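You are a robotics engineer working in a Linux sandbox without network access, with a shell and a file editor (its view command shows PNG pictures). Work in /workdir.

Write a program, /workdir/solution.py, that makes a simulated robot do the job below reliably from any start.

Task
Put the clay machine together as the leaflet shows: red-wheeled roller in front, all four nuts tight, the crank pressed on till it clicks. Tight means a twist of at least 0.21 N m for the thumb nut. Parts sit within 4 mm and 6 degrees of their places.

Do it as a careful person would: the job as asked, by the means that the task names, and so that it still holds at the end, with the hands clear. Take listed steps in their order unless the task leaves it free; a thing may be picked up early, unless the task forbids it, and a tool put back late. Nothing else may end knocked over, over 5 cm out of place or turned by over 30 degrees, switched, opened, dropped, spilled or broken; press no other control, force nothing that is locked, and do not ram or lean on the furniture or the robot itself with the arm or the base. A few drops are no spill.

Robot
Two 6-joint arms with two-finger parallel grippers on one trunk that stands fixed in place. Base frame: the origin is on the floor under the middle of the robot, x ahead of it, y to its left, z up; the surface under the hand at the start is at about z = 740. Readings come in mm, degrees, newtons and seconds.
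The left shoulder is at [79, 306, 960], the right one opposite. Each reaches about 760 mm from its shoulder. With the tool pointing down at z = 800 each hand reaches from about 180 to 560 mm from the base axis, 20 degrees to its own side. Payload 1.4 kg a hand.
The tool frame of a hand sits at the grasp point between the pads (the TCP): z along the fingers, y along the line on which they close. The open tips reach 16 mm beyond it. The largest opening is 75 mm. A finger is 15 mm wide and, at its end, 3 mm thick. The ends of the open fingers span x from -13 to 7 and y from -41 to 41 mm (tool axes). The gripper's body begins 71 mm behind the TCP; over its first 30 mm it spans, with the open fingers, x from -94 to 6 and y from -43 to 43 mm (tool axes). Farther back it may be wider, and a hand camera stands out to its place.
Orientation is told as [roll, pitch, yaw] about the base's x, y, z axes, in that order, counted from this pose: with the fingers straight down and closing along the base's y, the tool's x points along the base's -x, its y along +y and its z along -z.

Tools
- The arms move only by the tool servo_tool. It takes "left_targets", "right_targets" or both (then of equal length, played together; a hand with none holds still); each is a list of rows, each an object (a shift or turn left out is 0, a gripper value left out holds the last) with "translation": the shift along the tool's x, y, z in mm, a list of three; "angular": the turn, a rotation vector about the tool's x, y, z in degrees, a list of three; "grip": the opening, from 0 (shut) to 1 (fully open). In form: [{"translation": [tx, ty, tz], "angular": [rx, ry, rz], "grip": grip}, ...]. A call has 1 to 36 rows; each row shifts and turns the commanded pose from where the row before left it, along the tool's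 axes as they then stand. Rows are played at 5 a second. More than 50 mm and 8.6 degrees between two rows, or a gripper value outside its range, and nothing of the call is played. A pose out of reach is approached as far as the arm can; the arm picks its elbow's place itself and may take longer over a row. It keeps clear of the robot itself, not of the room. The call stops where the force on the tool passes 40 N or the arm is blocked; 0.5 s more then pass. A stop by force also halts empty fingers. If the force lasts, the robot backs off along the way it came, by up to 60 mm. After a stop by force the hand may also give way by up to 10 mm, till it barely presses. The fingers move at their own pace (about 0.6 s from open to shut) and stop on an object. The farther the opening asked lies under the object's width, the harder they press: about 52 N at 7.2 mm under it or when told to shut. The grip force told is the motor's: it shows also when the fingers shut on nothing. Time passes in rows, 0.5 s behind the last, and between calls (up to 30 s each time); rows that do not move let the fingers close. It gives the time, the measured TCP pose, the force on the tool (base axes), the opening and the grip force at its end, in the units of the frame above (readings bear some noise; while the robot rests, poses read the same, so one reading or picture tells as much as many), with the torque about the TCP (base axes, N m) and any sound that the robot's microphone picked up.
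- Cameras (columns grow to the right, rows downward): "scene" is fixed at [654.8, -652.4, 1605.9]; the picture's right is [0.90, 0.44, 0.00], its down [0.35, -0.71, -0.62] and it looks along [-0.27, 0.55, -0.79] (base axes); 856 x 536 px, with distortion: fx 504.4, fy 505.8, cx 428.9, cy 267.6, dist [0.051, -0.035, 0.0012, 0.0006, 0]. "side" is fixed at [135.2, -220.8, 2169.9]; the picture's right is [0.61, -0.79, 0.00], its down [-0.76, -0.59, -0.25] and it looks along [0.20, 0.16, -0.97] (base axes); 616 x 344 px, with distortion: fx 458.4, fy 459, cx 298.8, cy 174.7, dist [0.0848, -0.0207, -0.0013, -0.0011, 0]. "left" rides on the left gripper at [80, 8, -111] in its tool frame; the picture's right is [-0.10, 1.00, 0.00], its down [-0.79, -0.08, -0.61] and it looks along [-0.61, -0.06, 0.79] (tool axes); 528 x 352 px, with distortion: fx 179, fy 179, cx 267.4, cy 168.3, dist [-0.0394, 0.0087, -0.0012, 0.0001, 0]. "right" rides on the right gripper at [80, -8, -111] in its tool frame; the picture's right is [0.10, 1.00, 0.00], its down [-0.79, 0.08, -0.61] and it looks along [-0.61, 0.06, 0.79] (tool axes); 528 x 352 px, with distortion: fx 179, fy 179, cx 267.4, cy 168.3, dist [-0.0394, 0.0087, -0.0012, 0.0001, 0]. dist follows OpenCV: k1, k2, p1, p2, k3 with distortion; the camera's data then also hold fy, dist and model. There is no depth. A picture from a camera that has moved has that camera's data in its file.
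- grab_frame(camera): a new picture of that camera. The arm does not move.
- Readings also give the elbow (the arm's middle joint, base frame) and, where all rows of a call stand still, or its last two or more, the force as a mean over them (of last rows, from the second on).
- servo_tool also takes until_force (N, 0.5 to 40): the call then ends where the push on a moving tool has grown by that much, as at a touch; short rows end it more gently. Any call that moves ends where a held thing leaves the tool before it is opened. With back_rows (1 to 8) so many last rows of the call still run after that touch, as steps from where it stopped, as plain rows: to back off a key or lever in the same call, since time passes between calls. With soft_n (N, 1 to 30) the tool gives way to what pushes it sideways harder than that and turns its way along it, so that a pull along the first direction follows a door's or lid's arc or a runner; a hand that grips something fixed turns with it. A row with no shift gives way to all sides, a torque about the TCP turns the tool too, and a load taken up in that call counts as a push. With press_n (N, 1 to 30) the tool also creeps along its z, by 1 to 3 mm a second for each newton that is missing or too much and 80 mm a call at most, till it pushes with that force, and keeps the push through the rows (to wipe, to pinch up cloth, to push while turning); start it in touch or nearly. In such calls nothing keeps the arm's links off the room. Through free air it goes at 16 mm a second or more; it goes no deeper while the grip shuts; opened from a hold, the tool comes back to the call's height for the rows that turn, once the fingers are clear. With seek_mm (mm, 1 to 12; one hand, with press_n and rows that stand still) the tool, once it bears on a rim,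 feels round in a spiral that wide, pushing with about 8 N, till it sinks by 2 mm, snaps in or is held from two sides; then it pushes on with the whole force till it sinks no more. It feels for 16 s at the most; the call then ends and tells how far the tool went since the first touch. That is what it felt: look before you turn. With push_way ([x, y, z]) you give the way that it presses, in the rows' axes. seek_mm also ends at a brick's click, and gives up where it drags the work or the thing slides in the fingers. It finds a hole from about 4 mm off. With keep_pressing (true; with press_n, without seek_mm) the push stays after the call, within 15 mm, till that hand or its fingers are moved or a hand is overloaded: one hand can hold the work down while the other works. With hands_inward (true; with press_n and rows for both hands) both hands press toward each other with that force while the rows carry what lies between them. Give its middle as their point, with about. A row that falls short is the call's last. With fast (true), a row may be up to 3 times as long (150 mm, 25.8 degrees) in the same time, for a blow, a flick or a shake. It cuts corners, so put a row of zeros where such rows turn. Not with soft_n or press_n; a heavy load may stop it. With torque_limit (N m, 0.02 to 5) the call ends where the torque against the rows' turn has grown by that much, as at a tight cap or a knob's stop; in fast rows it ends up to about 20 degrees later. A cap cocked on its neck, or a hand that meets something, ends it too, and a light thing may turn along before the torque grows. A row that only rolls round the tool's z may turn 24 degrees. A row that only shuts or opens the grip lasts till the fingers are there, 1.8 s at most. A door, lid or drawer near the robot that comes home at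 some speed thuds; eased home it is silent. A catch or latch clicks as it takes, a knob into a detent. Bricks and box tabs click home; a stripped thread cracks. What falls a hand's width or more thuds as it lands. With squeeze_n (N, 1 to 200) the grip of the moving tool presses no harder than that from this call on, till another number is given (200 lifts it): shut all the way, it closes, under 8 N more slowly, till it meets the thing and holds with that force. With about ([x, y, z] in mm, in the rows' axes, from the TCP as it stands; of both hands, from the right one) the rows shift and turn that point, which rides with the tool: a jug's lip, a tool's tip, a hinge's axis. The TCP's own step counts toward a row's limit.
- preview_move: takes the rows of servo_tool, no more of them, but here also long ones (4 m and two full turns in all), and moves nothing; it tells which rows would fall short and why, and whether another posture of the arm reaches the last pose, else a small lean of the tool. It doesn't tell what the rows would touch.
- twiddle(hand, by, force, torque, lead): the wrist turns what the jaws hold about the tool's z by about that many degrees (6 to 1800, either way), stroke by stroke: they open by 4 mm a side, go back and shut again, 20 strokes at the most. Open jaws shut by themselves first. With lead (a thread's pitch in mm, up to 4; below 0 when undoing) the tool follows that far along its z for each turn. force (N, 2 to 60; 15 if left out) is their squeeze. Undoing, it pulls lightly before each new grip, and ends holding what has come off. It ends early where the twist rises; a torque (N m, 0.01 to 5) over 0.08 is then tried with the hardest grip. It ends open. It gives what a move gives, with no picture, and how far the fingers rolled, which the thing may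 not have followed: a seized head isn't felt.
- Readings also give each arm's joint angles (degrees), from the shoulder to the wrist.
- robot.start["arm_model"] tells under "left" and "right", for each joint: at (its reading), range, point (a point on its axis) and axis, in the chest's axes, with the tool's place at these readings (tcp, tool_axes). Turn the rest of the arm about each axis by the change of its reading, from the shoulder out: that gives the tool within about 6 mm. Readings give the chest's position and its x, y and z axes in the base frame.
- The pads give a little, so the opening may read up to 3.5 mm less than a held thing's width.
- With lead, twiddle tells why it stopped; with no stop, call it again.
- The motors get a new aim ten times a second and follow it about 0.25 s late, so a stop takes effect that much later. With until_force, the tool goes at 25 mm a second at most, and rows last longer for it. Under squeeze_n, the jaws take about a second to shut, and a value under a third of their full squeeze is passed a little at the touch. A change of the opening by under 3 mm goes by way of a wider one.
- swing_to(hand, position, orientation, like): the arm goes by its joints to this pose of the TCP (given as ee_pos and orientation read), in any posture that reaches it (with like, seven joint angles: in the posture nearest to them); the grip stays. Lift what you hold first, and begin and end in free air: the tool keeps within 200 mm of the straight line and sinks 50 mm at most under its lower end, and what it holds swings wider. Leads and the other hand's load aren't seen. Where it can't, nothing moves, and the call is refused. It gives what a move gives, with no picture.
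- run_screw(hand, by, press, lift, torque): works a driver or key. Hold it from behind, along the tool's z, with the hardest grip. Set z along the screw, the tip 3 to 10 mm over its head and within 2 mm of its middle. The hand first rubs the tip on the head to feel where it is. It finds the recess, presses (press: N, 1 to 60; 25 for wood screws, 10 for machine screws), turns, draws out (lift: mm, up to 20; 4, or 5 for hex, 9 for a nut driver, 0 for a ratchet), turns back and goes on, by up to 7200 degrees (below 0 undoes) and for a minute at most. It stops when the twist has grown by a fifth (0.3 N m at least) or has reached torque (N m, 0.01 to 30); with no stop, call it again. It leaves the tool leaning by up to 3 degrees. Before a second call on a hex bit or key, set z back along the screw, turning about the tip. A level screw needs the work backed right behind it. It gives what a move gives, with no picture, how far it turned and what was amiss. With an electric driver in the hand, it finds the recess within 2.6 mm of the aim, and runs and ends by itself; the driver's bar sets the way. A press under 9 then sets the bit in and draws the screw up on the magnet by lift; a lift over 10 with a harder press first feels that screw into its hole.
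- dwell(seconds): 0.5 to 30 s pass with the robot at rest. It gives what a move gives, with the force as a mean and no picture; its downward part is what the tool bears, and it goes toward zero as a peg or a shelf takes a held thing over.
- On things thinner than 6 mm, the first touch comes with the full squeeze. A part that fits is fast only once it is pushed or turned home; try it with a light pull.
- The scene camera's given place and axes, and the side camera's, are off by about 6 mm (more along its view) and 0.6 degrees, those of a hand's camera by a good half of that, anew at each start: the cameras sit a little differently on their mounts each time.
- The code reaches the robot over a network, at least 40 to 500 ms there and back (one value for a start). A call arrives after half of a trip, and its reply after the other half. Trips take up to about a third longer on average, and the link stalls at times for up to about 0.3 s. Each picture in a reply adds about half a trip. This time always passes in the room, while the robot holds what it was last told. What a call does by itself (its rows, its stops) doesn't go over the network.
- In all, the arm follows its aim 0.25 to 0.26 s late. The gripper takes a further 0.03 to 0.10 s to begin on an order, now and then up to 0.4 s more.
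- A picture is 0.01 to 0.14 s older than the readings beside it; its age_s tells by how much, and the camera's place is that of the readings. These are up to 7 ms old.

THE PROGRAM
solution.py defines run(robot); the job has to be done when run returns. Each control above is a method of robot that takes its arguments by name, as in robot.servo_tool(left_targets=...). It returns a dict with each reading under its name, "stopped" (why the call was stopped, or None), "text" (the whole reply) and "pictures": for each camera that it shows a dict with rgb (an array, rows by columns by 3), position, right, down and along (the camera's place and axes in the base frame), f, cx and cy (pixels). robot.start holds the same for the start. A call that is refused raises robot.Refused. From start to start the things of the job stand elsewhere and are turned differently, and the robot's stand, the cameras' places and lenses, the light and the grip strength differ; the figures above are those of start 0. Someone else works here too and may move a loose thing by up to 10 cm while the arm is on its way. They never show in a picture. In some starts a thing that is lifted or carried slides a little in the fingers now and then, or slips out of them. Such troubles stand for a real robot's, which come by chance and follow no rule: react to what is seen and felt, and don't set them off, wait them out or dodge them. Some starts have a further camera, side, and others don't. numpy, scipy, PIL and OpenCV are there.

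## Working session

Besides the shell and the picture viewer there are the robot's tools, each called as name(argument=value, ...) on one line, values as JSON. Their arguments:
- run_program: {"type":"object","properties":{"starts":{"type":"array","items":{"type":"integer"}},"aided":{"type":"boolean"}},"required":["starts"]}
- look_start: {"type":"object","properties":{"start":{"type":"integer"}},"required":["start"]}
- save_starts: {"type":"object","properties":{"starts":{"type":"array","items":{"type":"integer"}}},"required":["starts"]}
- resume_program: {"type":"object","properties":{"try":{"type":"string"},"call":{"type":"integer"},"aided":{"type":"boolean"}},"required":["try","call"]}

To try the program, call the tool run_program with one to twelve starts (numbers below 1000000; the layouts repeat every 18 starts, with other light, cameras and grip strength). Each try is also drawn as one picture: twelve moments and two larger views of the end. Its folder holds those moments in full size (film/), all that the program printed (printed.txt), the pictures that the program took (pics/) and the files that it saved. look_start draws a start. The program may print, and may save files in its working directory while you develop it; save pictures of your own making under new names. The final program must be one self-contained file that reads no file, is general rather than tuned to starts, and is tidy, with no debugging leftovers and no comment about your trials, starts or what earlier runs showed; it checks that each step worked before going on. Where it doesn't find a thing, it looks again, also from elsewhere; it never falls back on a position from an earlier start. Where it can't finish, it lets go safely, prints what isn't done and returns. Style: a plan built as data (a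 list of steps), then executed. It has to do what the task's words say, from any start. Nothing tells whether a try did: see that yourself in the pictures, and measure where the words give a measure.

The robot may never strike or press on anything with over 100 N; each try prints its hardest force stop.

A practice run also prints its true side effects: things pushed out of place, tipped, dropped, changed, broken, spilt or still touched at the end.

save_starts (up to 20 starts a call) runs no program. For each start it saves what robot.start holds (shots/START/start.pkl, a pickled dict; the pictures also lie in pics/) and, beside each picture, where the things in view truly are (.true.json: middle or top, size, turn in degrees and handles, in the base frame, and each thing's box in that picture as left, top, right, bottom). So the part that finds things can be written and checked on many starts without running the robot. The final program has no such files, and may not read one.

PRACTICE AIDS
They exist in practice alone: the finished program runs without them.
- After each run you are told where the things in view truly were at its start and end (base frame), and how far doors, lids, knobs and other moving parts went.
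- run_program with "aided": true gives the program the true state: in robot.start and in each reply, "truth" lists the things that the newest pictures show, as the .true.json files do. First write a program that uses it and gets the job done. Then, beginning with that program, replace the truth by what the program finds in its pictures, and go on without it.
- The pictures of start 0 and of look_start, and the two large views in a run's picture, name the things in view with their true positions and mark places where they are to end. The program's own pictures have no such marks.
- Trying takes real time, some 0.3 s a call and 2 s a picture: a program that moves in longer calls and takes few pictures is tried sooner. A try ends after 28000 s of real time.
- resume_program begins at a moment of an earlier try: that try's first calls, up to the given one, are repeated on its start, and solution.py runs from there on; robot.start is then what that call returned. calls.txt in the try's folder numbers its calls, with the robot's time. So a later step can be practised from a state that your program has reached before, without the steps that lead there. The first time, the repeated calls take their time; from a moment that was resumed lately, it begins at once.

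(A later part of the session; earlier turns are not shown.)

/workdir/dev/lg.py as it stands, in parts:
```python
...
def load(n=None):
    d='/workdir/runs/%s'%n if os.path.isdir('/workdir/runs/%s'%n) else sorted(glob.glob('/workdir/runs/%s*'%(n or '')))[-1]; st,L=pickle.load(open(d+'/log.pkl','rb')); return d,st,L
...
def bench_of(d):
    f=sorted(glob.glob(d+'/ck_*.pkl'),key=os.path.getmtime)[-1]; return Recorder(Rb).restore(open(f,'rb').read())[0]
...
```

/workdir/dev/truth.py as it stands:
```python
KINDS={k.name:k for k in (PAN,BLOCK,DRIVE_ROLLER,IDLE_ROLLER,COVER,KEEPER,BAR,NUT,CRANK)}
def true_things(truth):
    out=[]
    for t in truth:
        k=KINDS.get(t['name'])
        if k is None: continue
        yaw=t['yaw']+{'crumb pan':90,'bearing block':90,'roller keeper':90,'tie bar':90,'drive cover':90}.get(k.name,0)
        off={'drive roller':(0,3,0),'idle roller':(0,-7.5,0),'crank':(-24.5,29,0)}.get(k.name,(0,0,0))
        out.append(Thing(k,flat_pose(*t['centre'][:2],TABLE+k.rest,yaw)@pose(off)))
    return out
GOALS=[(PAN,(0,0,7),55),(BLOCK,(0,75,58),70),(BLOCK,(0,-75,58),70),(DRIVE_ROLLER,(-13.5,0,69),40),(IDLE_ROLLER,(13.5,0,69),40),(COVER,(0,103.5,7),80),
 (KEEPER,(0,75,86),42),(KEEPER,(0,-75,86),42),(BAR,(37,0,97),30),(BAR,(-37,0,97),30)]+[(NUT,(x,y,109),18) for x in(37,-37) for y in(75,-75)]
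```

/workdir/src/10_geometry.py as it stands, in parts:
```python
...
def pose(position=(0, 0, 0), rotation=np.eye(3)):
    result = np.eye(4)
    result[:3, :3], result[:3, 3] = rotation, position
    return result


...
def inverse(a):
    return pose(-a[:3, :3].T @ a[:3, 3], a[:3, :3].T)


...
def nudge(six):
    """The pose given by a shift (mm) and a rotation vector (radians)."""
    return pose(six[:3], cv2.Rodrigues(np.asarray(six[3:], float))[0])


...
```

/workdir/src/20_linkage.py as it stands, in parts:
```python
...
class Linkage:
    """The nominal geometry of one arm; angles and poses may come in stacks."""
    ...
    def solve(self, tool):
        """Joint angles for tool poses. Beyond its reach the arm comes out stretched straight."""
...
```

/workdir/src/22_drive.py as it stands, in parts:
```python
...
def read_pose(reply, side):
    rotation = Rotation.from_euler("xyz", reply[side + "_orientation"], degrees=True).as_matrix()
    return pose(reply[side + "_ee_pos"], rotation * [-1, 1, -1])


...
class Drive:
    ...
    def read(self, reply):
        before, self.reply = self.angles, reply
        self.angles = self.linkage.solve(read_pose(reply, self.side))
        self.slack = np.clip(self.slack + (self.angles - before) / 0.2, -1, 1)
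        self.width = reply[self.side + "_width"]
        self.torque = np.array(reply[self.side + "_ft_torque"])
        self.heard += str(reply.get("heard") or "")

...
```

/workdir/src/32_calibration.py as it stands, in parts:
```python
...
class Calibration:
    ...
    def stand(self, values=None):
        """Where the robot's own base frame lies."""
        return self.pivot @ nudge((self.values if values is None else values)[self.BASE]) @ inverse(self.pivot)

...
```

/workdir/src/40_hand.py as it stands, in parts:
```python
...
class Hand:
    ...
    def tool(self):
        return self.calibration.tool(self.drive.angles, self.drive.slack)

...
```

```bash
cd /workdir; cat > dev/stock.py <<'E'
# python dev/stock.py GLOB : merits of stock
exec(open('/workdir/dev/lg.py').read())
import collections
S=collections.defaultdict(list)
for d in sorted(glob.glob('runs/'+sys.argv[1])):
    if not os.path.exists(d+'/log.pkl'): continue
    st,L=pickle.load(open(d+'/log.pkl','rb')); first=True
    for r in L:
        if 'stock' in r:
            if first:
                for n,p,m in r['stock']: S[n].append(round(float(m),2))
                if len(r['stock'])!=15: print(d,'only',len(r['stock']))
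            else: print(d[-3:],r['n'],[(n[-6:],p[:2,3].round().tolist(),round(float(m),2)) for n,p,m in r['stock']])
            first=False
    del L
for k,v in S.items(): v.sort(); print(k,len(v),v[:5],v[len(v)//2])
E
python dev/stock.py '029*' | tr -d "'" | cut -c1-200; cat dev/d3.py
```

```text
114 153 []
114 156 []
114 165 []
114 175 []
114 187 []
114 197 []
114 209 []
114 219 []
114 231 []
114 241 []
114 253 []
114 263 []
114 275 []
114 285 []
114 297 []
114 307 []
114 319 []
114 329 []
114 341 []
114 351 []
117 219 []
117 223 [(keeper, [666.0, -92.0], 0.85)]
117 227 []
117 231 []
117 240 [(keeper, [318.0, -556.0], 0.21)]
117 242 []
117 244 [(keeper, [371.0, -559.0], 0.29)]
117 246 []
117 249 [(keeper, [304.0, -489.0], 0.19)]
117 251 []
117 254 [(keeper, [314.0, -602.0], 0.17)]
117 256 []
117 259 [(keeper, [311.0, -551.0], 0.21)]
117 261 []
117 263 [(keeper, [358.0, -548.0], 0.24)]
117 265 []
117 268 [(keeper, [311.0, -608.0], 0.27)]
117 270 []
117 273 [(keeper, [302.0, -486.0], 0.17)]
117 275 []
119 66 [( block, [591.0, 527.0], 0.31)]
120 82 [( block, [328.0, 211.0], 0.33)]
125 201 [(ie bar, [498.0, -288.0], 0.96), (ie bar, [557.0, -258.0], 0.16)]
125 225 [(ie bar, [498.0, -288.0], 0.96)]
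125 228 [(ie bar, [498.0, -288.0], 0.96)]
125 237 [(ie bar, [498.0, -288.0], 0.96), (ie bar, [803.0, -235.0], 0.27)]
tie bar 24 [0.43, 0.47, 0.64, 0.78, 0.96] 1.07
thumb nut 48 [0.51, 0.75, 0.77, 0.78, 0.78] 0.96
roller keeper 24 [0.52, 0.62, 0.64, 0.72, 0.75] 0.88
crumb pan 12 [0.4, 0.46, 0.6, 0.61, 0.62] 0.64
crank 12 [0.5, 0.65, 0.68, 0.75, 0.75] 0.84
bearing block 24 [0.33, 0.38, 0.54, 0.57, 0.59] 0.73
drive roller 12 [0.41, 0.68, 0.71, 0.73, 0.73] 0.79
drive cover 12 [0.14, 0.37, 0.58, 0.59, 0.67] 0.73
idle roller 12 [0.3, 0.56, 0.62, 0.62, 0.67] 0.73
# detector test on logged surveys: python dev/d3.py 'GLOB' [kind names]
exec(open('/workdir/dev/lg.py').read())
def survey(d):
    st,L=pickle.load(open(d+'/log.pkl','rb')); b=Recorder(Rb).restore(open(d+'/ck_%d.pkl'%(0 if d[5:8]<'028' else 1)+'','rb').read())[0]; V=[]; T={}
    for c in b.fixed: v=View(st['pictures'][c]); v.camera=b.fixed[c]; V.append(v)
    for r in [st]+L:
        for t in r.get('truth',[]): T[t['name'],tuple(t['centre'])]=t
        if r.get('call')=='grab_frame':
            v=view_of(r); c=r['args']['camera']
            if c in b.fixed: v.camera=b.fixed[c]
            else: v.mask_gripper(r['mount'],75)
            V.append(v)
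        if 'stock' in r: break
    return b,V,list(T.values())
if __name__=='__main__':
  K=[k for k in PARTS if not sys.argv[2:] or any(a in k.name for a in sys.argv[2:])]
  for d in sorted(glob.glob('runs/%s'%sys.argv[1])):
    if not os.path.exists(d+'/log.pkl'): continue
    b,V,T=survey(d); true=[t for t in true_things(T) if t.kind in K]; F=b.frame.place; t1=time.time(); h=b.hands[0]
    standing=b.things[:2]+[Thing(SHOULDERS,h.calibration.stand()@pose((0,0,960)))]; S=[]; per=[]
    for v in V:
        v.tints=tints_of(v,F); s=list(parts_in(v,K,F@pose((-20,0,0)),(290,540),standing)); S+=s; per.append(s)
    t2=time.time(); found=agree_on(S,{k:k.count for k in K})
    for t in true: t.place=h.calibration.stand()@t.place
    print(d,'t %.1f'%(t2-t1),'per view',[sum(any(alike(t,x) for _,x in s) for t in true) for s in per])
    line=[]
    for t in true:
        m=[f for f in found if alike(t,f)]
        line.append('%s %s'%(t.kind.name.split()[-1],'%.2f/%.0f'%(m[0].merit,m[0].distance(t.place)) if m else 'MISSED'))
    print('  ',*line,sep=', ')
    print('   WRONG',[(f.kind.name,six(f.place)[[0,1,5]],round(float(f.merit),2)) for f in found if not any(alike(t,f) for t in true)],'rivals',[(x.kind.name,round(float(x.merit),2),round(min(x.distance(t.place) for t in true))) for m,x in sorted(S,key=lambda s:-getattr(s[1],'merit',0)) if hasattr(x,'merit') and min(x.distance(t.place) for t in true)>60][:4],flush=True)
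```

```bash
cd /workdir; grep -n "SETBACK\|tight " runs/029_start120/said.txt | head -12; cat > dev/cmd.py <<'E'
# python dev/cmd.py RUN A B : commanded pose (rows integrated) vs reading, joints
exec(open('/workdir/dev/lg.py').read())
d,st,L=load(sys.argv[1]); A,B=int(sys.argv[2]),int(sys.argv[3])
K={s:Linkage(st,s) for s in('left','right')}; C={s:read_pose(st,s) for s in K}
for r in L[:B]:
    a=r['args']
    if r['call']=='grab_frame': continue
    s='left' if 'left_targets' in a or a.get('hand')=='left' else 'right'; lo=99
    if r['call']=='swing_to': C[s]=pose(a['position'],Rotation.from_euler('xyz',a['orientation'],degrees=True).as_matrix()*[-1,1,-1])
    else:
        for row in a[s+'_targets']:
            C[s]=C[s]@nudge(np.r_[row['translation'],np.radians(row['angular'])]); lo=min(lo,K[s].solve(C[s])[2])
    q=K[s].solve(read_pose(r,s))
    if r['n']>=A: print(r['n'],r['call'][:2],s[0],len(a.get(s+'_targets',[])),'q',q.round(0),'cmd-q',(K[s].solve(C[s])-q).round(1),'lo %.0f'%lo,'miss',np.round(r['miss'],1) if 'miss' in r else '',(r['stopped'] or '')[:12],[k[:25] for k in r if 'reach' in k] or '')
E
grep -n "SETBACK" runs/029_start122/said.txt
```

```text
9:[82] SETBACK set the right bearing block on the bearing block is not where it was
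29:[272] SETBACK tighten the rear left nut the nut does not come tight
30:[379]    tight 0.0 0.63
34:[479]    tight 0.05942260722417814 0.58
38:[609]    tight 0.0 0.62
42:[713]    tight 0.0 0.48
34:[553] SETBACK tighten the rear right nut the nut does not come tight
35:[562] SETBACK tighten the rear right nut the nut does not come tight
```

```bash
cd /workdir; python dev/cmd.py 029_start120 258 292 | cut -c1-170
```

```text
258 se l 14 q [ 32.  52.  52.  45. 127.  50.] cmd-q [ 0.3  1.  -2.5  1.3  1.1  0.4] lo 46 miss   
260 se l 9 q [ 32.  59.  43.  51. 127.  50.] cmd-q [ 0.2  1.4 -2.9  1.7  0.3  0.4] lo 39 miss   
261 se l 9 q [ 32.  60.  45.  50. 127.  50.] cmd-q [ 0.2  0.5 -2.5  1.3  0.3  0.3] lo 39 miss [-3.2 -0.1 -7.7]  
262 se l 9 q [ 32.  61.  43.  50. 127.  50.] cmd-q [ 0.3  0.6 -3.2  1.8  0.3  0.2] lo 36 miss [-0.8  0.9 -7.2]  
263 se l 9 q [ 32.  61.  41.  52. 127.  50.] cmd-q [ 0.2  1.1 -2.3  1.   0.3  0.3] lo 35 miss [ 0.3 -0.7  4.9]  
264 se l 2 q [ 32.  60.  41.  52. 127.  50.] cmd-q [ 0.3  1.2 -2.6  1.2  0.2  0.3] lo 38 miss   
265 se l 18 q [ 16.  56.  50.  44.  52. -51.] cmd-q [ 0.2  3.1 -2.3  1.8 -0.4 -1.7] lo 48 miss   
266 se l 2 q [ 16.  57.  49.  45.  51. -51.] cmd-q [ 0.3  0.2 -0.2 -0.2  0.3  0.7] lo 49 miss   
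267 se l 23 q [ 32.  60.  42.  51. 127.  50.] cmd-q [ 0.2  1.6 -1.8  1.   0.4  0.5] lo 36 miss [ 1.9 -1.2  9.2]  
268 se l 9 q [ 31.  60.  44.  50. 127.  50.] cmd-q [ 0.3  0.6 -2.7  1.4  0.3  0.3] lo 38 miss [-1.5  2.2 -8.3]  
269 se l 9 q [ 32.  60.  41.  52. 127.  50.] cmd-q [ 0.3  1.  -1.4  0.7  0.3  0.4] lo 36 miss [ 1.8 -0.5  5.3]  
270 se l 9 q [ 32.  60.  44.  49. 127.  50.] cmd-q [ 0.3  0.5 -3.   2.1  0.2  0.5] lo 38 miss [-0.8  0.6 -9.6]  
271 se l 2 q [ 32.  61.  44.  49. 127.  50.] cmd-q [ 0.3  0.4 -2.9  2.   0.2  0.4] lo 41 miss   
272 se l 16 q [ 32.  52.  48.  50. 128.  50.] cmd-q [ 0.3  0.4 -2.2  1.2  0.4  0.3] lo 36 miss   
273 se l 15 q [ 36.  56.  51.  44. 146.  61.] cmd-q [ 0.3  1.3 -3.3  2.1  0.9  0.7] lo 45 miss   
275 se l 8 q [ 36.  62.  41.  52. 146.  61.] cmd-q [ 0.2  2.5 -3.3  2.2  0.2  0.9] lo 37 miss   
276 se l 9 q [ 36.  64.  43.  50. 146.  62.] cmd-q [ 0.2  0.7 -2.5  1.7  0.2  0.3] lo 37 miss [-1.4  0.5 -6.5]  
277 se l 9 q [ 36.  64.  42.  50. 146.  61.] cmd-q [ 0.2  0.7 -2.9  2.   0.2  0.7] lo 36 miss [-0.9 -0.4 -4.6]  
278 se l 2 q [ 36.  64.  42.  50. 146.  61.] cmd-q [ 0.2  0.7 -2.7  2.   0.3  0.5] lo 39 miss   
279 se l 20 q [ 11.  60.  51.  41.  34. -61.] cmd-q [ 0.2  2.  -1.   0.5 -1.  -1.2] lo 50 miss   
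280 se l 2 q [ 11.  60.  51.  42.  34. -61.] cmd-q [ 0.3  0.6 -0.7  0.3  0.3  0.5] lo 50 miss   
281 se l 25 q [ 36.  63.  42.  50. 145.  61.] cmd-q [ 0.3  2.4 -3.7  2.7  0.6  0.8] lo 35 miss [ 1.3 -0.9  9.6]  
282 se l 9 q [ 36.  64.  43.  50. 146.  61.] cmd-q [ 0.3  1.  -3.2  2.1  0.3  0.5] lo 37 miss [-1.1  2.2 -4.7]  
283 se l 9 q [ 36.  64.  41.  51. 146.  62.] cmd-q [ 0.3  1.1 -3.5  2.4  0.4  0.4] lo 35 miss [-0.2  0.  -1.8]  
284 se l 2 q [ 36.  64.  41.  51. 146.  62.] cmd-q [ 0.3  0.9 -3.1  2.3  0.6  0.3] lo 38 miss   
285 se l 20 q [ 11.  60.  50.  41.  33. -61.] cmd-q [ 0.   1.7 -0.4  0.7 -0.1 -1.1] lo 50 miss   
286 se l 2 q [ 12.  60.  50.  42.  33. -61.] cmd-q [ 0.2  0.7 -0.7 -0.2  0.3  0.5] lo 50 miss   
287 se l 25 q [ 36.  64.  42.  51. 146.  61.] cmd-q [ 0.4  1.7 -4.2  2.5  0.6  0.6] lo 34 miss [-0.9  0.8  0.8]  
288 se l 2 q [ 36.  64.  42.  50. 145.  61.] cmd-q [ 0.3  1.8 -4.3  3.2  0.8  0.7] lo 38 miss   
289 se l 20 q [ 11.  60.  51.  41.  33. -61.] cmd-q [ 0.1  2.5 -1.3  1.3 -0.3 -1.4] lo 50 miss   
290 se l 2 q [ 11.  60.  51.  41.  33. -61.] cmd-q [ 0.2  0.7 -0.7 -0.2  0.3  0.5] lo 51 miss   
291 se l 25 q [ 36.  64.  42.  51. 146.  61.] cmd-q [ 0.2  1.8 -5.   3.   0.5  0.6] lo 34 miss [-1.8  0.3 -2.4]  
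292 se l 2 q [ 36.  64.  42.  50. 145.  61.] cmd-q [ 0.2  1.9 -5.3  3.6  0.9  0.6] lo 37 miss   
```

```bash
cd /workdir; cat > dev/elb.py <<'E'
exec(open('/workdir/dev/lg.py').read())
for d in sorted(glob.glob('runs/'+sys.argv[1])):
    st,L=pickle.load(open(d+'/log.pkl','rb')); b=bench_of(d); H={h.side:h for h in b.hands}
    K={s:Linkage(st,s) for s in('left','right')}; C={s:read_pose(st,s) for s in K}; R={s:[] for s in K}
    for r in L:
        a=r['args']
        if r['call']=='grab_frame': continue
        s='left' if 'left_targets' in a or a.get('hand')=='left' else 'right'
        if r['call']=='swing_to': C[s]=pose(a['position'],Rotation.from_euler('xyz',a['orientation'],degrees=True).as_matrix()*[-1,1,-1]); continue
        for row in a[s+'_targets']: C[s]=C[s]@nudge(np.r_[row['translation'],np.radians(row['angular'])])
        q=K[s].solve(read_pose(r,s))
        if r['stopped'] or s not in H or len(a[s+'_targets'])<8: continue
        c=H[s].calibration; real=K[s].solve(inverse(c.stand())@c.tool(q))
        R[s].append((K[s].solve(C[s])[2],(K[s].solve(C[s])-q)[2],real[2]-q[2]))
    for s in R:
        A=np.array(R[s])
        if len(A)<20: continue
        out=[]
        for lo,hi in((0,38),(38,42),(42,46),(46,50),(50,56),(56,65),(65,80),(80,150)):
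            m=(A[:,0]>=lo)&(A[:,0]<hi); out.append('%5.1f(%3d)'%(np.median(A[m,1]),m.sum()) if m.sum() else '          ')
        m=A[:,0]<np.sort(A[:,0])[10]
        print(d[-3:],s[0],*out,'real-read %.1f'%A[m,2].mean())
    del L
E
echo "bins <38 <42 <46 <50 <56 <65 <80 >80"; python dev/elb.py '029*'
```

```text
bins <38 <42 <46 <50 <56 <65 <80 >80
108 l   0.6(  1)  -0.8(  1)  -0.8( 10)  -0.7( 11)  -0.2(  4)  -0.0( 12)  -0.2(  1)  -0.4( 14) real-read 1.5
108 r  -1.3(  2)  -2.0( 65)  -0.2( 54)  -0.0( 68)   0.7( 45)  -0.1( 15)  -0.2( 27)  -0.0( 40) real-read 1.9
109 l              3.0(  1)   1.7(  9)   2.7(  7)   1.4( 14)   1.8( 21)   1.5(  7)   0.8( 25) real-read -1.9
109 r  -1.0(  2)  -2.2( 37)  -0.6(108)  -0.8( 66)  -0.2( 22)  -0.2( 35)  -0.2( 16)  -0.3( 28) real-read 6.6
112 l              1.0(  1)   0.2( 43)   0.2( 28)   0.8( 41)   0.1( 50)  -0.0( 34)   0.0( 48) real-read 1.3
112 r   2.1(  1)  -0.0( 20)   0.1( 22)  -0.4( 61)  -0.2(  7)   0.6(  6)  -0.2( 12)  -0.3( 10) real-read 11.7
113 r              0.4(  2)  -0.1( 13)  -0.1(  7)   1.0(  3)   0.3(  8)   1.2(  2)  -0.2(  6) real-read 3.8
114 l                        -1.1(  4)  -0.3( 24)             -0.7(  9)  -0.1( 16)  -0.0( 34) real-read 4.1
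114 r                                    0.4( 17)   0.4(  6)  -0.0(  7)  -0.1(  8)   0.1( 67) real-read -1.8
116 r                                    0.4(  3)  -0.1(  2)  -0.0( 11)  -0.1( 11)   0.0(  7) real-read -5.5
117 l                        -0.2(  4)  -0.3(  7)  -0.3(  4)  -0.3(  1)  -0.3(  6)  -0.1( 14) real-read 1.3
117 r             -3.9(  1)  -1.0(  9)  -1.4( 13)  -0.9( 12)  -0.1( 24)  -0.5( 18)  -0.9( 32) real-read 2.2
119 l                        -0.6( 23)   0.3( 32)   0.7( 61)   0.1( 49)  -0.2( 45)   0.1( 91) real-read -7.6
119 r                        -0.7(  2)   0.2(  2)   0.3( 11)  -0.5(  1)   0.2(  2)   0.0(  9) real-read -0.6
120 l  -3.8(  6)  -1.2( 46)  -0.3( 33)  -0.6( 15)  -0.7( 39)  -0.1( 24)  -0.3(  8)  -0.2( 40) real-read -1.4
120 r  -3.4(  5)  -4.2( 38)  -0.2( 41)   0.8( 31)  -0.9( 17)  -0.3( 13)  -0.2(  9)  -0.8( 22) real-read -3.7
121 l                        -1.1( 12)  -1.8( 41)  -0.3( 49)  -0.6( 23)  -0.6( 27)  -0.2( 23) real-read -6.9
121 r             -1.4(  1)  -1.2( 16)  -1.4( 31)  -0.4( 14)  -0.3( 19)  -0.4( 44)  -0.1( 52) real-read -3.5
122 l             -0.3( 11)   0.1( 52)  -0.1( 36)  -0.2( 15)   0.3( 16)   0.7( 36)   0.1( 35) real-read -1.9
122 r                        -5.4( 13)  -4.5( 36)  -1.6( 20)  -1.4( 17)  -0.0( 52)  -0.5( 46) real-read -11.8
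125 l                        -1.0(  3)  -0.7(  6)  -0.9(  9)  -0.4( 18)  -0.5(  4)  -0.4( 16) real-read 3.9
125 r                        -0.3(  1)   0.1(  4)   0.3( 30)  -0.1( 18)   0.2( 12)  -0.3( 21) real-read -6.3
```

```bash
cd /workdir; python dev/cmd.py 029_start112 452 468 | cut -c1-170; python - <<'E'
exec(open('/workdir/dev/lg.py').read())
d,st,L=load('029_start112')
for r in L[451:468]:
    if r['call']=='grab_frame': continue
    s='left' if 'left_targets' in r['args'] or r['args'].get('hand')=='left' else 'right'
    print(r['n'],r[s+'_ee_pos'],r[s+'_orientation'],r[s+'_width'],r[s+'_contact_force'],r.get('stroke',''))
print(L[461]['text'][:300])
E
```

```text
452 se r 18 q [ 34.  61.  40.  61. 120.  52.] cmd-q [0.4 0.5 0.7 0.2 1.  2.2] lo 40 miss   
453 se r 2 q [ 33.  61.  38.  62. 120.  52.] cmd-q [ 0.  -1.1  1.7 -1.4 -0.1 -0.5] lo 40 miss   
454 se r 23 q [ 21.  59.  44.  58.  58. -52.] cmd-q [ 0.1 -0.9  1.8 -1.1 -0.3  0. ] lo 42 miss [ 0.4 -2.5  0.4]  
455 se r 2 q [ 21.  59.  44.  59.  58. -52.] cmd-q [ 0.1 -0.9  1.9 -1.3 -0.2 -0. ] lo 46 miss   
456 se r 18 q [ 34.  61.  38.  63. 119.  53.] cmd-q [ 0.4 -0.1  2.2 -1.7  2.   1.3] lo 40 miss   
457 se r 2 q [ 33.  62.  36.  64. 119.  53.] cmd-q [ 0.  -1.1  2.4 -1.4 -0.2 -0.3] lo 39 miss   
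458 se r 23 q [ 21.  59.  43.  59.  58. -52.] cmd-q [ 0.2 -1.3  2.5 -1.6 -0.3 -0. ] lo 42 miss [ 0.6 -1.6 -0.8]  
459 se r 2 q [ 21.  59.  44.  59.  58. -52.] cmd-q [ 0.1 -1.1  2.1 -1.6 -0.3 -0.1] lo 46 miss   
460 se r 18 q [ 33.  62.  37.  64. 118.  52.] cmd-q [ 0.6 -0.9  3.6 -2.7  2.6  1.6] lo 40 miss   
461 se r 2 q [ 33.  63.  33.  65. 118.  52.] cmd-q [-0.  -1.8  4.1 -2.2 -0.2 -0.4] lo 37 miss   
462 se r 23 q [ 33.  60.  39.  60. 118.  51.] cmd-q [ -11.7   -2.     6.3   -2.6  -60.5 -102.1] lo 42 miss [ 1.6 14.5 11.7] stopped in r 
463 sw r 0 q [ 33.  60.  39.  61. 118.  51.] cmd-q [-0.1 -0.6  0.6 -1.5 -0.2 -0.4] lo 99 miss   
464 se r 22 q [ 21.  57.  48.  56.  58. -52.] cmd-q [ 0.   0.3 -0.1  0.  -0.1 -0.1] lo 44 miss [-2.8 -2.3 -0.3]  
465 se r 2 q [ 21.  57.  48.  55.  58. -52.] cmd-q [ 0.1  0.4 -0.3  0.6 -0.5 -0.1] lo 48 miss   
466 se r 18 q [ 34.  60.  42.  60. 120.  52.] cmd-q [ 0.1  1.4 -1.1  0.6  1.4  1.9] lo 41 miss   
467 se r 2 q [ 34.  59.  42.  60. 119.  52.] cmd-q [-0.  -0.2 -0.2 -0.3 -0.1 -0.2] lo 42 miss   
468 se r 22 q [ 21.  58.  46.  57.  58. -52.] cmd-q [ 0.1 -0.2  0.3  0.   0.   0.1] lo 43 miss [-0.3 -1.4 -2.4]  
452 [549.3, -39.4, 873.8] [-2.8, -34.8, -22.3] 25.0 [-8.6, -7.7, -0.5] (np.float64(103.48274991432872), np.float64(7.5), np.float64(-0.12), None)
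453 [550.9, -40.7, 874.6] [-2.7, -34.7, -22.7] 45.9 [-7.7, -5.5, -1.8] 
454 [549.1, -46.0, 873.8] [3.7, -36.5, 77.4] 45.9 [5.6, 1.5, 2.1] 
455 [548.4, -46.0, 873.9] [4.0, -36.5, 77.2] 26.8 [0.7, 0.1, 0.5] 
456 [545.3, -37.2, 872.8] [-2.6, -33.5, -22.8] 26.5 [-12.3, -8.9, -0.8] (np.float64(103.80031284894852), np.float64(7.140684896130779), np.float64(-0.07), None)
457 [549.2, -37.0, 878.0] [-1.8, -33.9, -23.5] 46.5 [-7.7, -6.0, -1.6] 
458 [549.3, -45.1, 872.4] [4.0, -36.4, 77.1] 46.5 [-5.8, -0.7, -1.5] 
459 [548.0, -45.0, 872.3] [4.2, -36.3, 77.0] 27.0 [2.2, -0.1, 0.0] 
460 [545.4, -37.4, 871.4] [-2.7, -32.8, -22.5] 26.9 [-7.2, -6.2, -0.7] (np.float64(103.53040076053568), np.float64(6.780267143183096), np.float64(-0.010000000000000009), None)
461 [550.6, -36.0, 877.9] [-1.7, -33.3, -23.3] 45.8 [-7.1, -6.2, -1.8] 
462 [553.3, -33.7, 882.5] [-0.2, -34.8, -22.6] 45.8 [-8.0, -6.3, -0.3] 
463 [551.4, -35.7, 882.4] [-0.8, -34.4, -22.4] 45.8 [-2.2, -2.1, -1.2] 
464 [545.8, -45.7, 872.1] [3.5, -36.9, 77.6] 45.8 [-2.1, -0.6, -0.3] 
465 [547.8, -46.4, 871.9] [2.8, -36.8, 77.8] 25.4 [4.0, 0.4, 0.5] 
466 [544.4, -37.5, 871.1] [-2.8, -34.2, -22.1] 25.1 [-9.8, -8.5, 0.4] (np.float64(103.25345058581102), np.float64(6.420786584986786), np.float64(-0.035), None)
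467 [544.4, -38.8, 871.2] [-2.7, -34.1, -22.2] 46.3 [2.2, 2.0, 0.8] 
468 [548.4, -44.9, 869.8] [3.6, -36.9, 77.6] 46.3 [-4.4, -0.9, -0.1] 
time_s: 1458.6
left_ee_pos: [230.7, 470.8, 1012.3]
left_orientation: [0.3, -15.9, 45.3]
left_contact_force: [0.4, 0.0, -0.4]
left_ft_torque: [0.0, -0.03, 0.0]
left_width: 42.2
left_grip_force: 0.0
left_joint angles: [-44.8, -11.3, 0.0, 106.7, 68.7, 90.5, 0.5]
left_elbow: [37.1, 278.1, 1217.3]
right_
```

```bash
cd /workdir; python - <<'E'
exec(open('/workdir/dev/lg.py').read())
for run in ('029_start112','029_start122','029_start120'):
    d,st,L=load(run); P=None; out=[]
    for r in L:
        if r['call']=='swing_to':
            s=r['args']['hand']; out.append((r['n'],round(r['time_s']-P['time_s'],1),np.round(np.array(r[s+'_ee_pos'])-P[s+'_ee_pos'],1).tolist()))
        if r['call']!='grab_frame': P=r
    print(run,L[-3].get('time_s'),len(L),out[:14])
E
python dev/cmd.py 029_start122 536 566 | cut -c1-150
```

```text
029_start112 2292.0 742 [(323, 0.8, [0.7, -0.2, -0.5]), (328, 0.9, [0.2, 0.2, 0.8]), (406, 0.8, [0.1, -0.1, 0.1]), (412, 0.8, [0.4, 0.0, 0.3]), (417, 0.8, [0.1, -0.1, 0.4]), (422, 0.8, [-0.1, 0.0, 0.6]), (463, 0.9, [-1.9, -2.0, -0.1]), (528, 0.9, [1.0, -1.3, 0.0]), (537, 0.8, [0.2, -0.5, 0.2]), (546, 0.9, [0.2, -0.2, 0.1]), (551, 0.9, [0.3, -0.8, 0.3]), (696, 0.9, [0.8, -1.0, 0.0]), (701, 0.9, [1.1, -1.1, -0.1]), (712, 0.9, [0.3, -0.7, -0.2])]
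029_start122 2409.4 733 [(395, 1.0, [0.7, -1.5, 2.6]), (401, 1.0, [0.3, 0.3, 0.5]), (406, 1.0, [0.2, -0.1, 0.4]), (456, 1.0, [0.0, -0.4, 0.3]), (490, 1.0, [0.2, -0.1, 0.4]), (495, 1.0, [-0.2, -0.2, -0.1]), (500, 1.0, [0.4, 0.2, 0.7]), (608, 1.0, [4.3, -0.7, 5.4]), (616, 1.0, [4.2, 0.2, 7.0]), (621, 1.1, [3.1, 0.0, 6.9]), (700, 1.1, [2.7, -0.5, 3.0]), (705, 1.1, [3.0, 0.4, 2.6])]
029_start120 2443.1 737 [(351, 1.1, [-0.5, -1.5, 0.1]), (360, 1.0, [-0.5, -1.1, -0.1]), (366, 1.1, [-0.6, -1.2, -0.1]), (371, 1.1, [-0.3, -0.5, 0.1]), (378, 1.1, [-0.1, -0.6, 0.2]), (467, 1.1, [-0.2, -0.3, 0.0]), (473, 1.2, [-0.1, -0.4, 0.3]), (478, 1.0, [-0.7, -0.1, 0.6]), (597, 1.1, [-0.3, 1.1, 0.4]), (603, 1.1, [0.1, 1.2, 0.1]), (608, 1.1, [-0.1, 1.3, 1.4]), (706, 1.0, [1.4, 1.3, 2.5]), (712, 1.1, [2.1, 0.5, 3.3])]
536 se r 27 q [ 16.  51.  52.  64.  69. -65.] cmd-q [-0.3  2.1 -4.   1.7  0.  -0.1] lo 45 miss [-0.8 -0.7  0.8]  
537 se r 2 q [ 16.  51.  52.  64.  69. -66.] cmd-q [-0.3  2.2 -4.2  2.1 -0.   0. ] lo 48 miss   
538 se r 22 q [ 23.  52.  53.  64. 112.  72.] cmd-q [-0.3  3.4 -3.7  2.7 -0.2  1.3] lo 49 miss   
539 se r 2 q [ 23.  52.  54.  64. 112.  72.] cmd-q [-0.3  0.8 -3.2  1.3 -0.3 -0.1] lo 51 miss   
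540 se r 27 q [ 16.  51.  52.  64.  69. -65.] cmd-q [-0.3  2.4 -4.2  1.7 -0.1 -0. ] lo 45 miss [-0.7 -0.7  1.3]  
541 se r 2 q [ 16.  51.  52.  64.  69. -65.] cmd-q [-0.4  2.5 -4.4  2.1 -0.2 -0.1] lo 48 miss   
542 se r 22 q [ 22.  51.  54.  63. 112.  72.] cmd-q [-0.2  4.2 -5.   3.6  0.1  1.3] lo 49 miss   
543 se r 2 q [ 23.  51.  56.  62. 112.  72.] cmd-q [-0.4  0.9 -3.6  1.7 -0.3 -0.2] lo 52 miss   
544 se r 27 q [ 16.  51.  52.  64.  69. -65.] cmd-q [-0.4  2.7 -4.1  1.8  0.2 -0.1] lo 44 miss [0.1 1.1 3.6]  
545 se r 2 q [ 16.  51.  52.  64.  69. -65.] cmd-q [-0.4  2.8 -4.3  1.8  0.2 -0.1] lo 48 miss   
546 se r 22 q [ 23.  51.  54.  63. 112.  72.] cmd-q [-0.3  4.3 -4.6  3.3 -0.3  1.4] lo 49 miss   
547 se r 2 q [ 23.  51.  55.  64. 112.  72.] cmd-q [-0.3  0.7 -2.8  0.7 -0.2 -0.2] lo 52 miss   
548 se r 27 q [ 16.  52.  55.  62.  69. -65.] cmd-q [-0.3  2.1 -5.9  2.7 -0.2 -0.3] lo 45 miss [ -3.9  -2.6 -11.6]  
549 se r 9 q [ 16.  52.  50.  65.  69. -65.] cmd-q [-0.3  3.  -4.1  1.8 -0.3 -0.2] lo 43 miss [3.7 0.1 6.8]  
550 se r 9 q [ 16.  52.  53.  63.  69. -65.] cmd-q [-0.4  1.9 -5.   2.3 -0.2 -0.1] lo 45 miss [-1.5 -0.8 -9.5]  
551 se r 9 q [ 16.  52.  53.  63.  69. -65.] cmd-q [-0.3  2.8 -6.5  2.8 -0.2 -0.2] lo 44 miss [-3.3 -1.4 -5.7]  
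552 se r 2 q [ 16.  52.  53.  63.  69. -65.] cmd-q [-0.4  2.7 -6.4  2.8 -0.2 -0.2] lo 47 miss   
553 se r 16 q [ 16.  41.  58.  63.  69. -65.] cmd-q [-0.4  2.2 -4.9  2.2 -0.1 -0.1] lo 45 miss   
554 se r 11 q [ 11.  45.  59.  63.  53. -81.] cmd-q [-0.3  2.1 -4.3  1.9 -1.  -0.1] lo 52 miss   
556 se r 9 q [ 11.  51.  54.  67.  53. -80.] cmd-q [-0.2  2.2 -5.   2.7 -0.4 -0.4] lo 48 miss   
557 se r 9 q [ 11.  52.  56.  65.  53. -81.] cmd-q [-0.2  1.8 -4.6  2.2 -0.3 -0.1] lo 48 miss [-6.  -1.4 -6.9]  
558 se r 9 q [ 11.  53.  54.  66.  53. -80.] cmd-q [-0.3  2.1 -5.8  2.7 -0.3 -0.3] lo 45 miss [-5.2 -0.8 -6.5]  
559 se r 9 q [ 11.  53.  51.  68.  53. -80.] cmd-q [-0.3  2.8 -5.   2.4 -0.3 -0.3] lo 42 miss [0.7 0.4 5.5]  
560 se r 9 q [ 11.  54.  53.  66.  53. -80.] cmd-q [-0.2  2.2 -6.2  3.  -0.3 -0.4] lo 43 miss [-2.7 -0.8 -6.9]  
561 se r 2 q [ 11.  54.  53.  66.  53. -80.] cmd-q [-0.2  2.3 -6.2  3.  -0.3 -0.4] lo 47 miss   
562 se r 16 q [ 11.  43.  57.  66.  52. -80.] cmd-q [-0.5  2.6 -4.8  2.1 -0.4 -0.5] lo 44 miss   
563 se r 11 q [ 16.  44.  58.  61.  69. -65.] cmd-q [-0.4  2.1 -4.8  2.1 -0.1 -0.5] lo 51 miss   
565 se r 8 q [ 16.  50.  53.  65.  69. -65.] cmd-q [-0.3  2.9 -6.4  3.1 -0.1 -0.3] lo 46 miss   
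566 se r 9 q [ 16.  51.  55.  63.  69. -65.] cmd-q [-0.3  2.2 -4.6  2.1 -0.3 -0.3] lo 47 miss [-6.2 -2.3 -5.2]  
```

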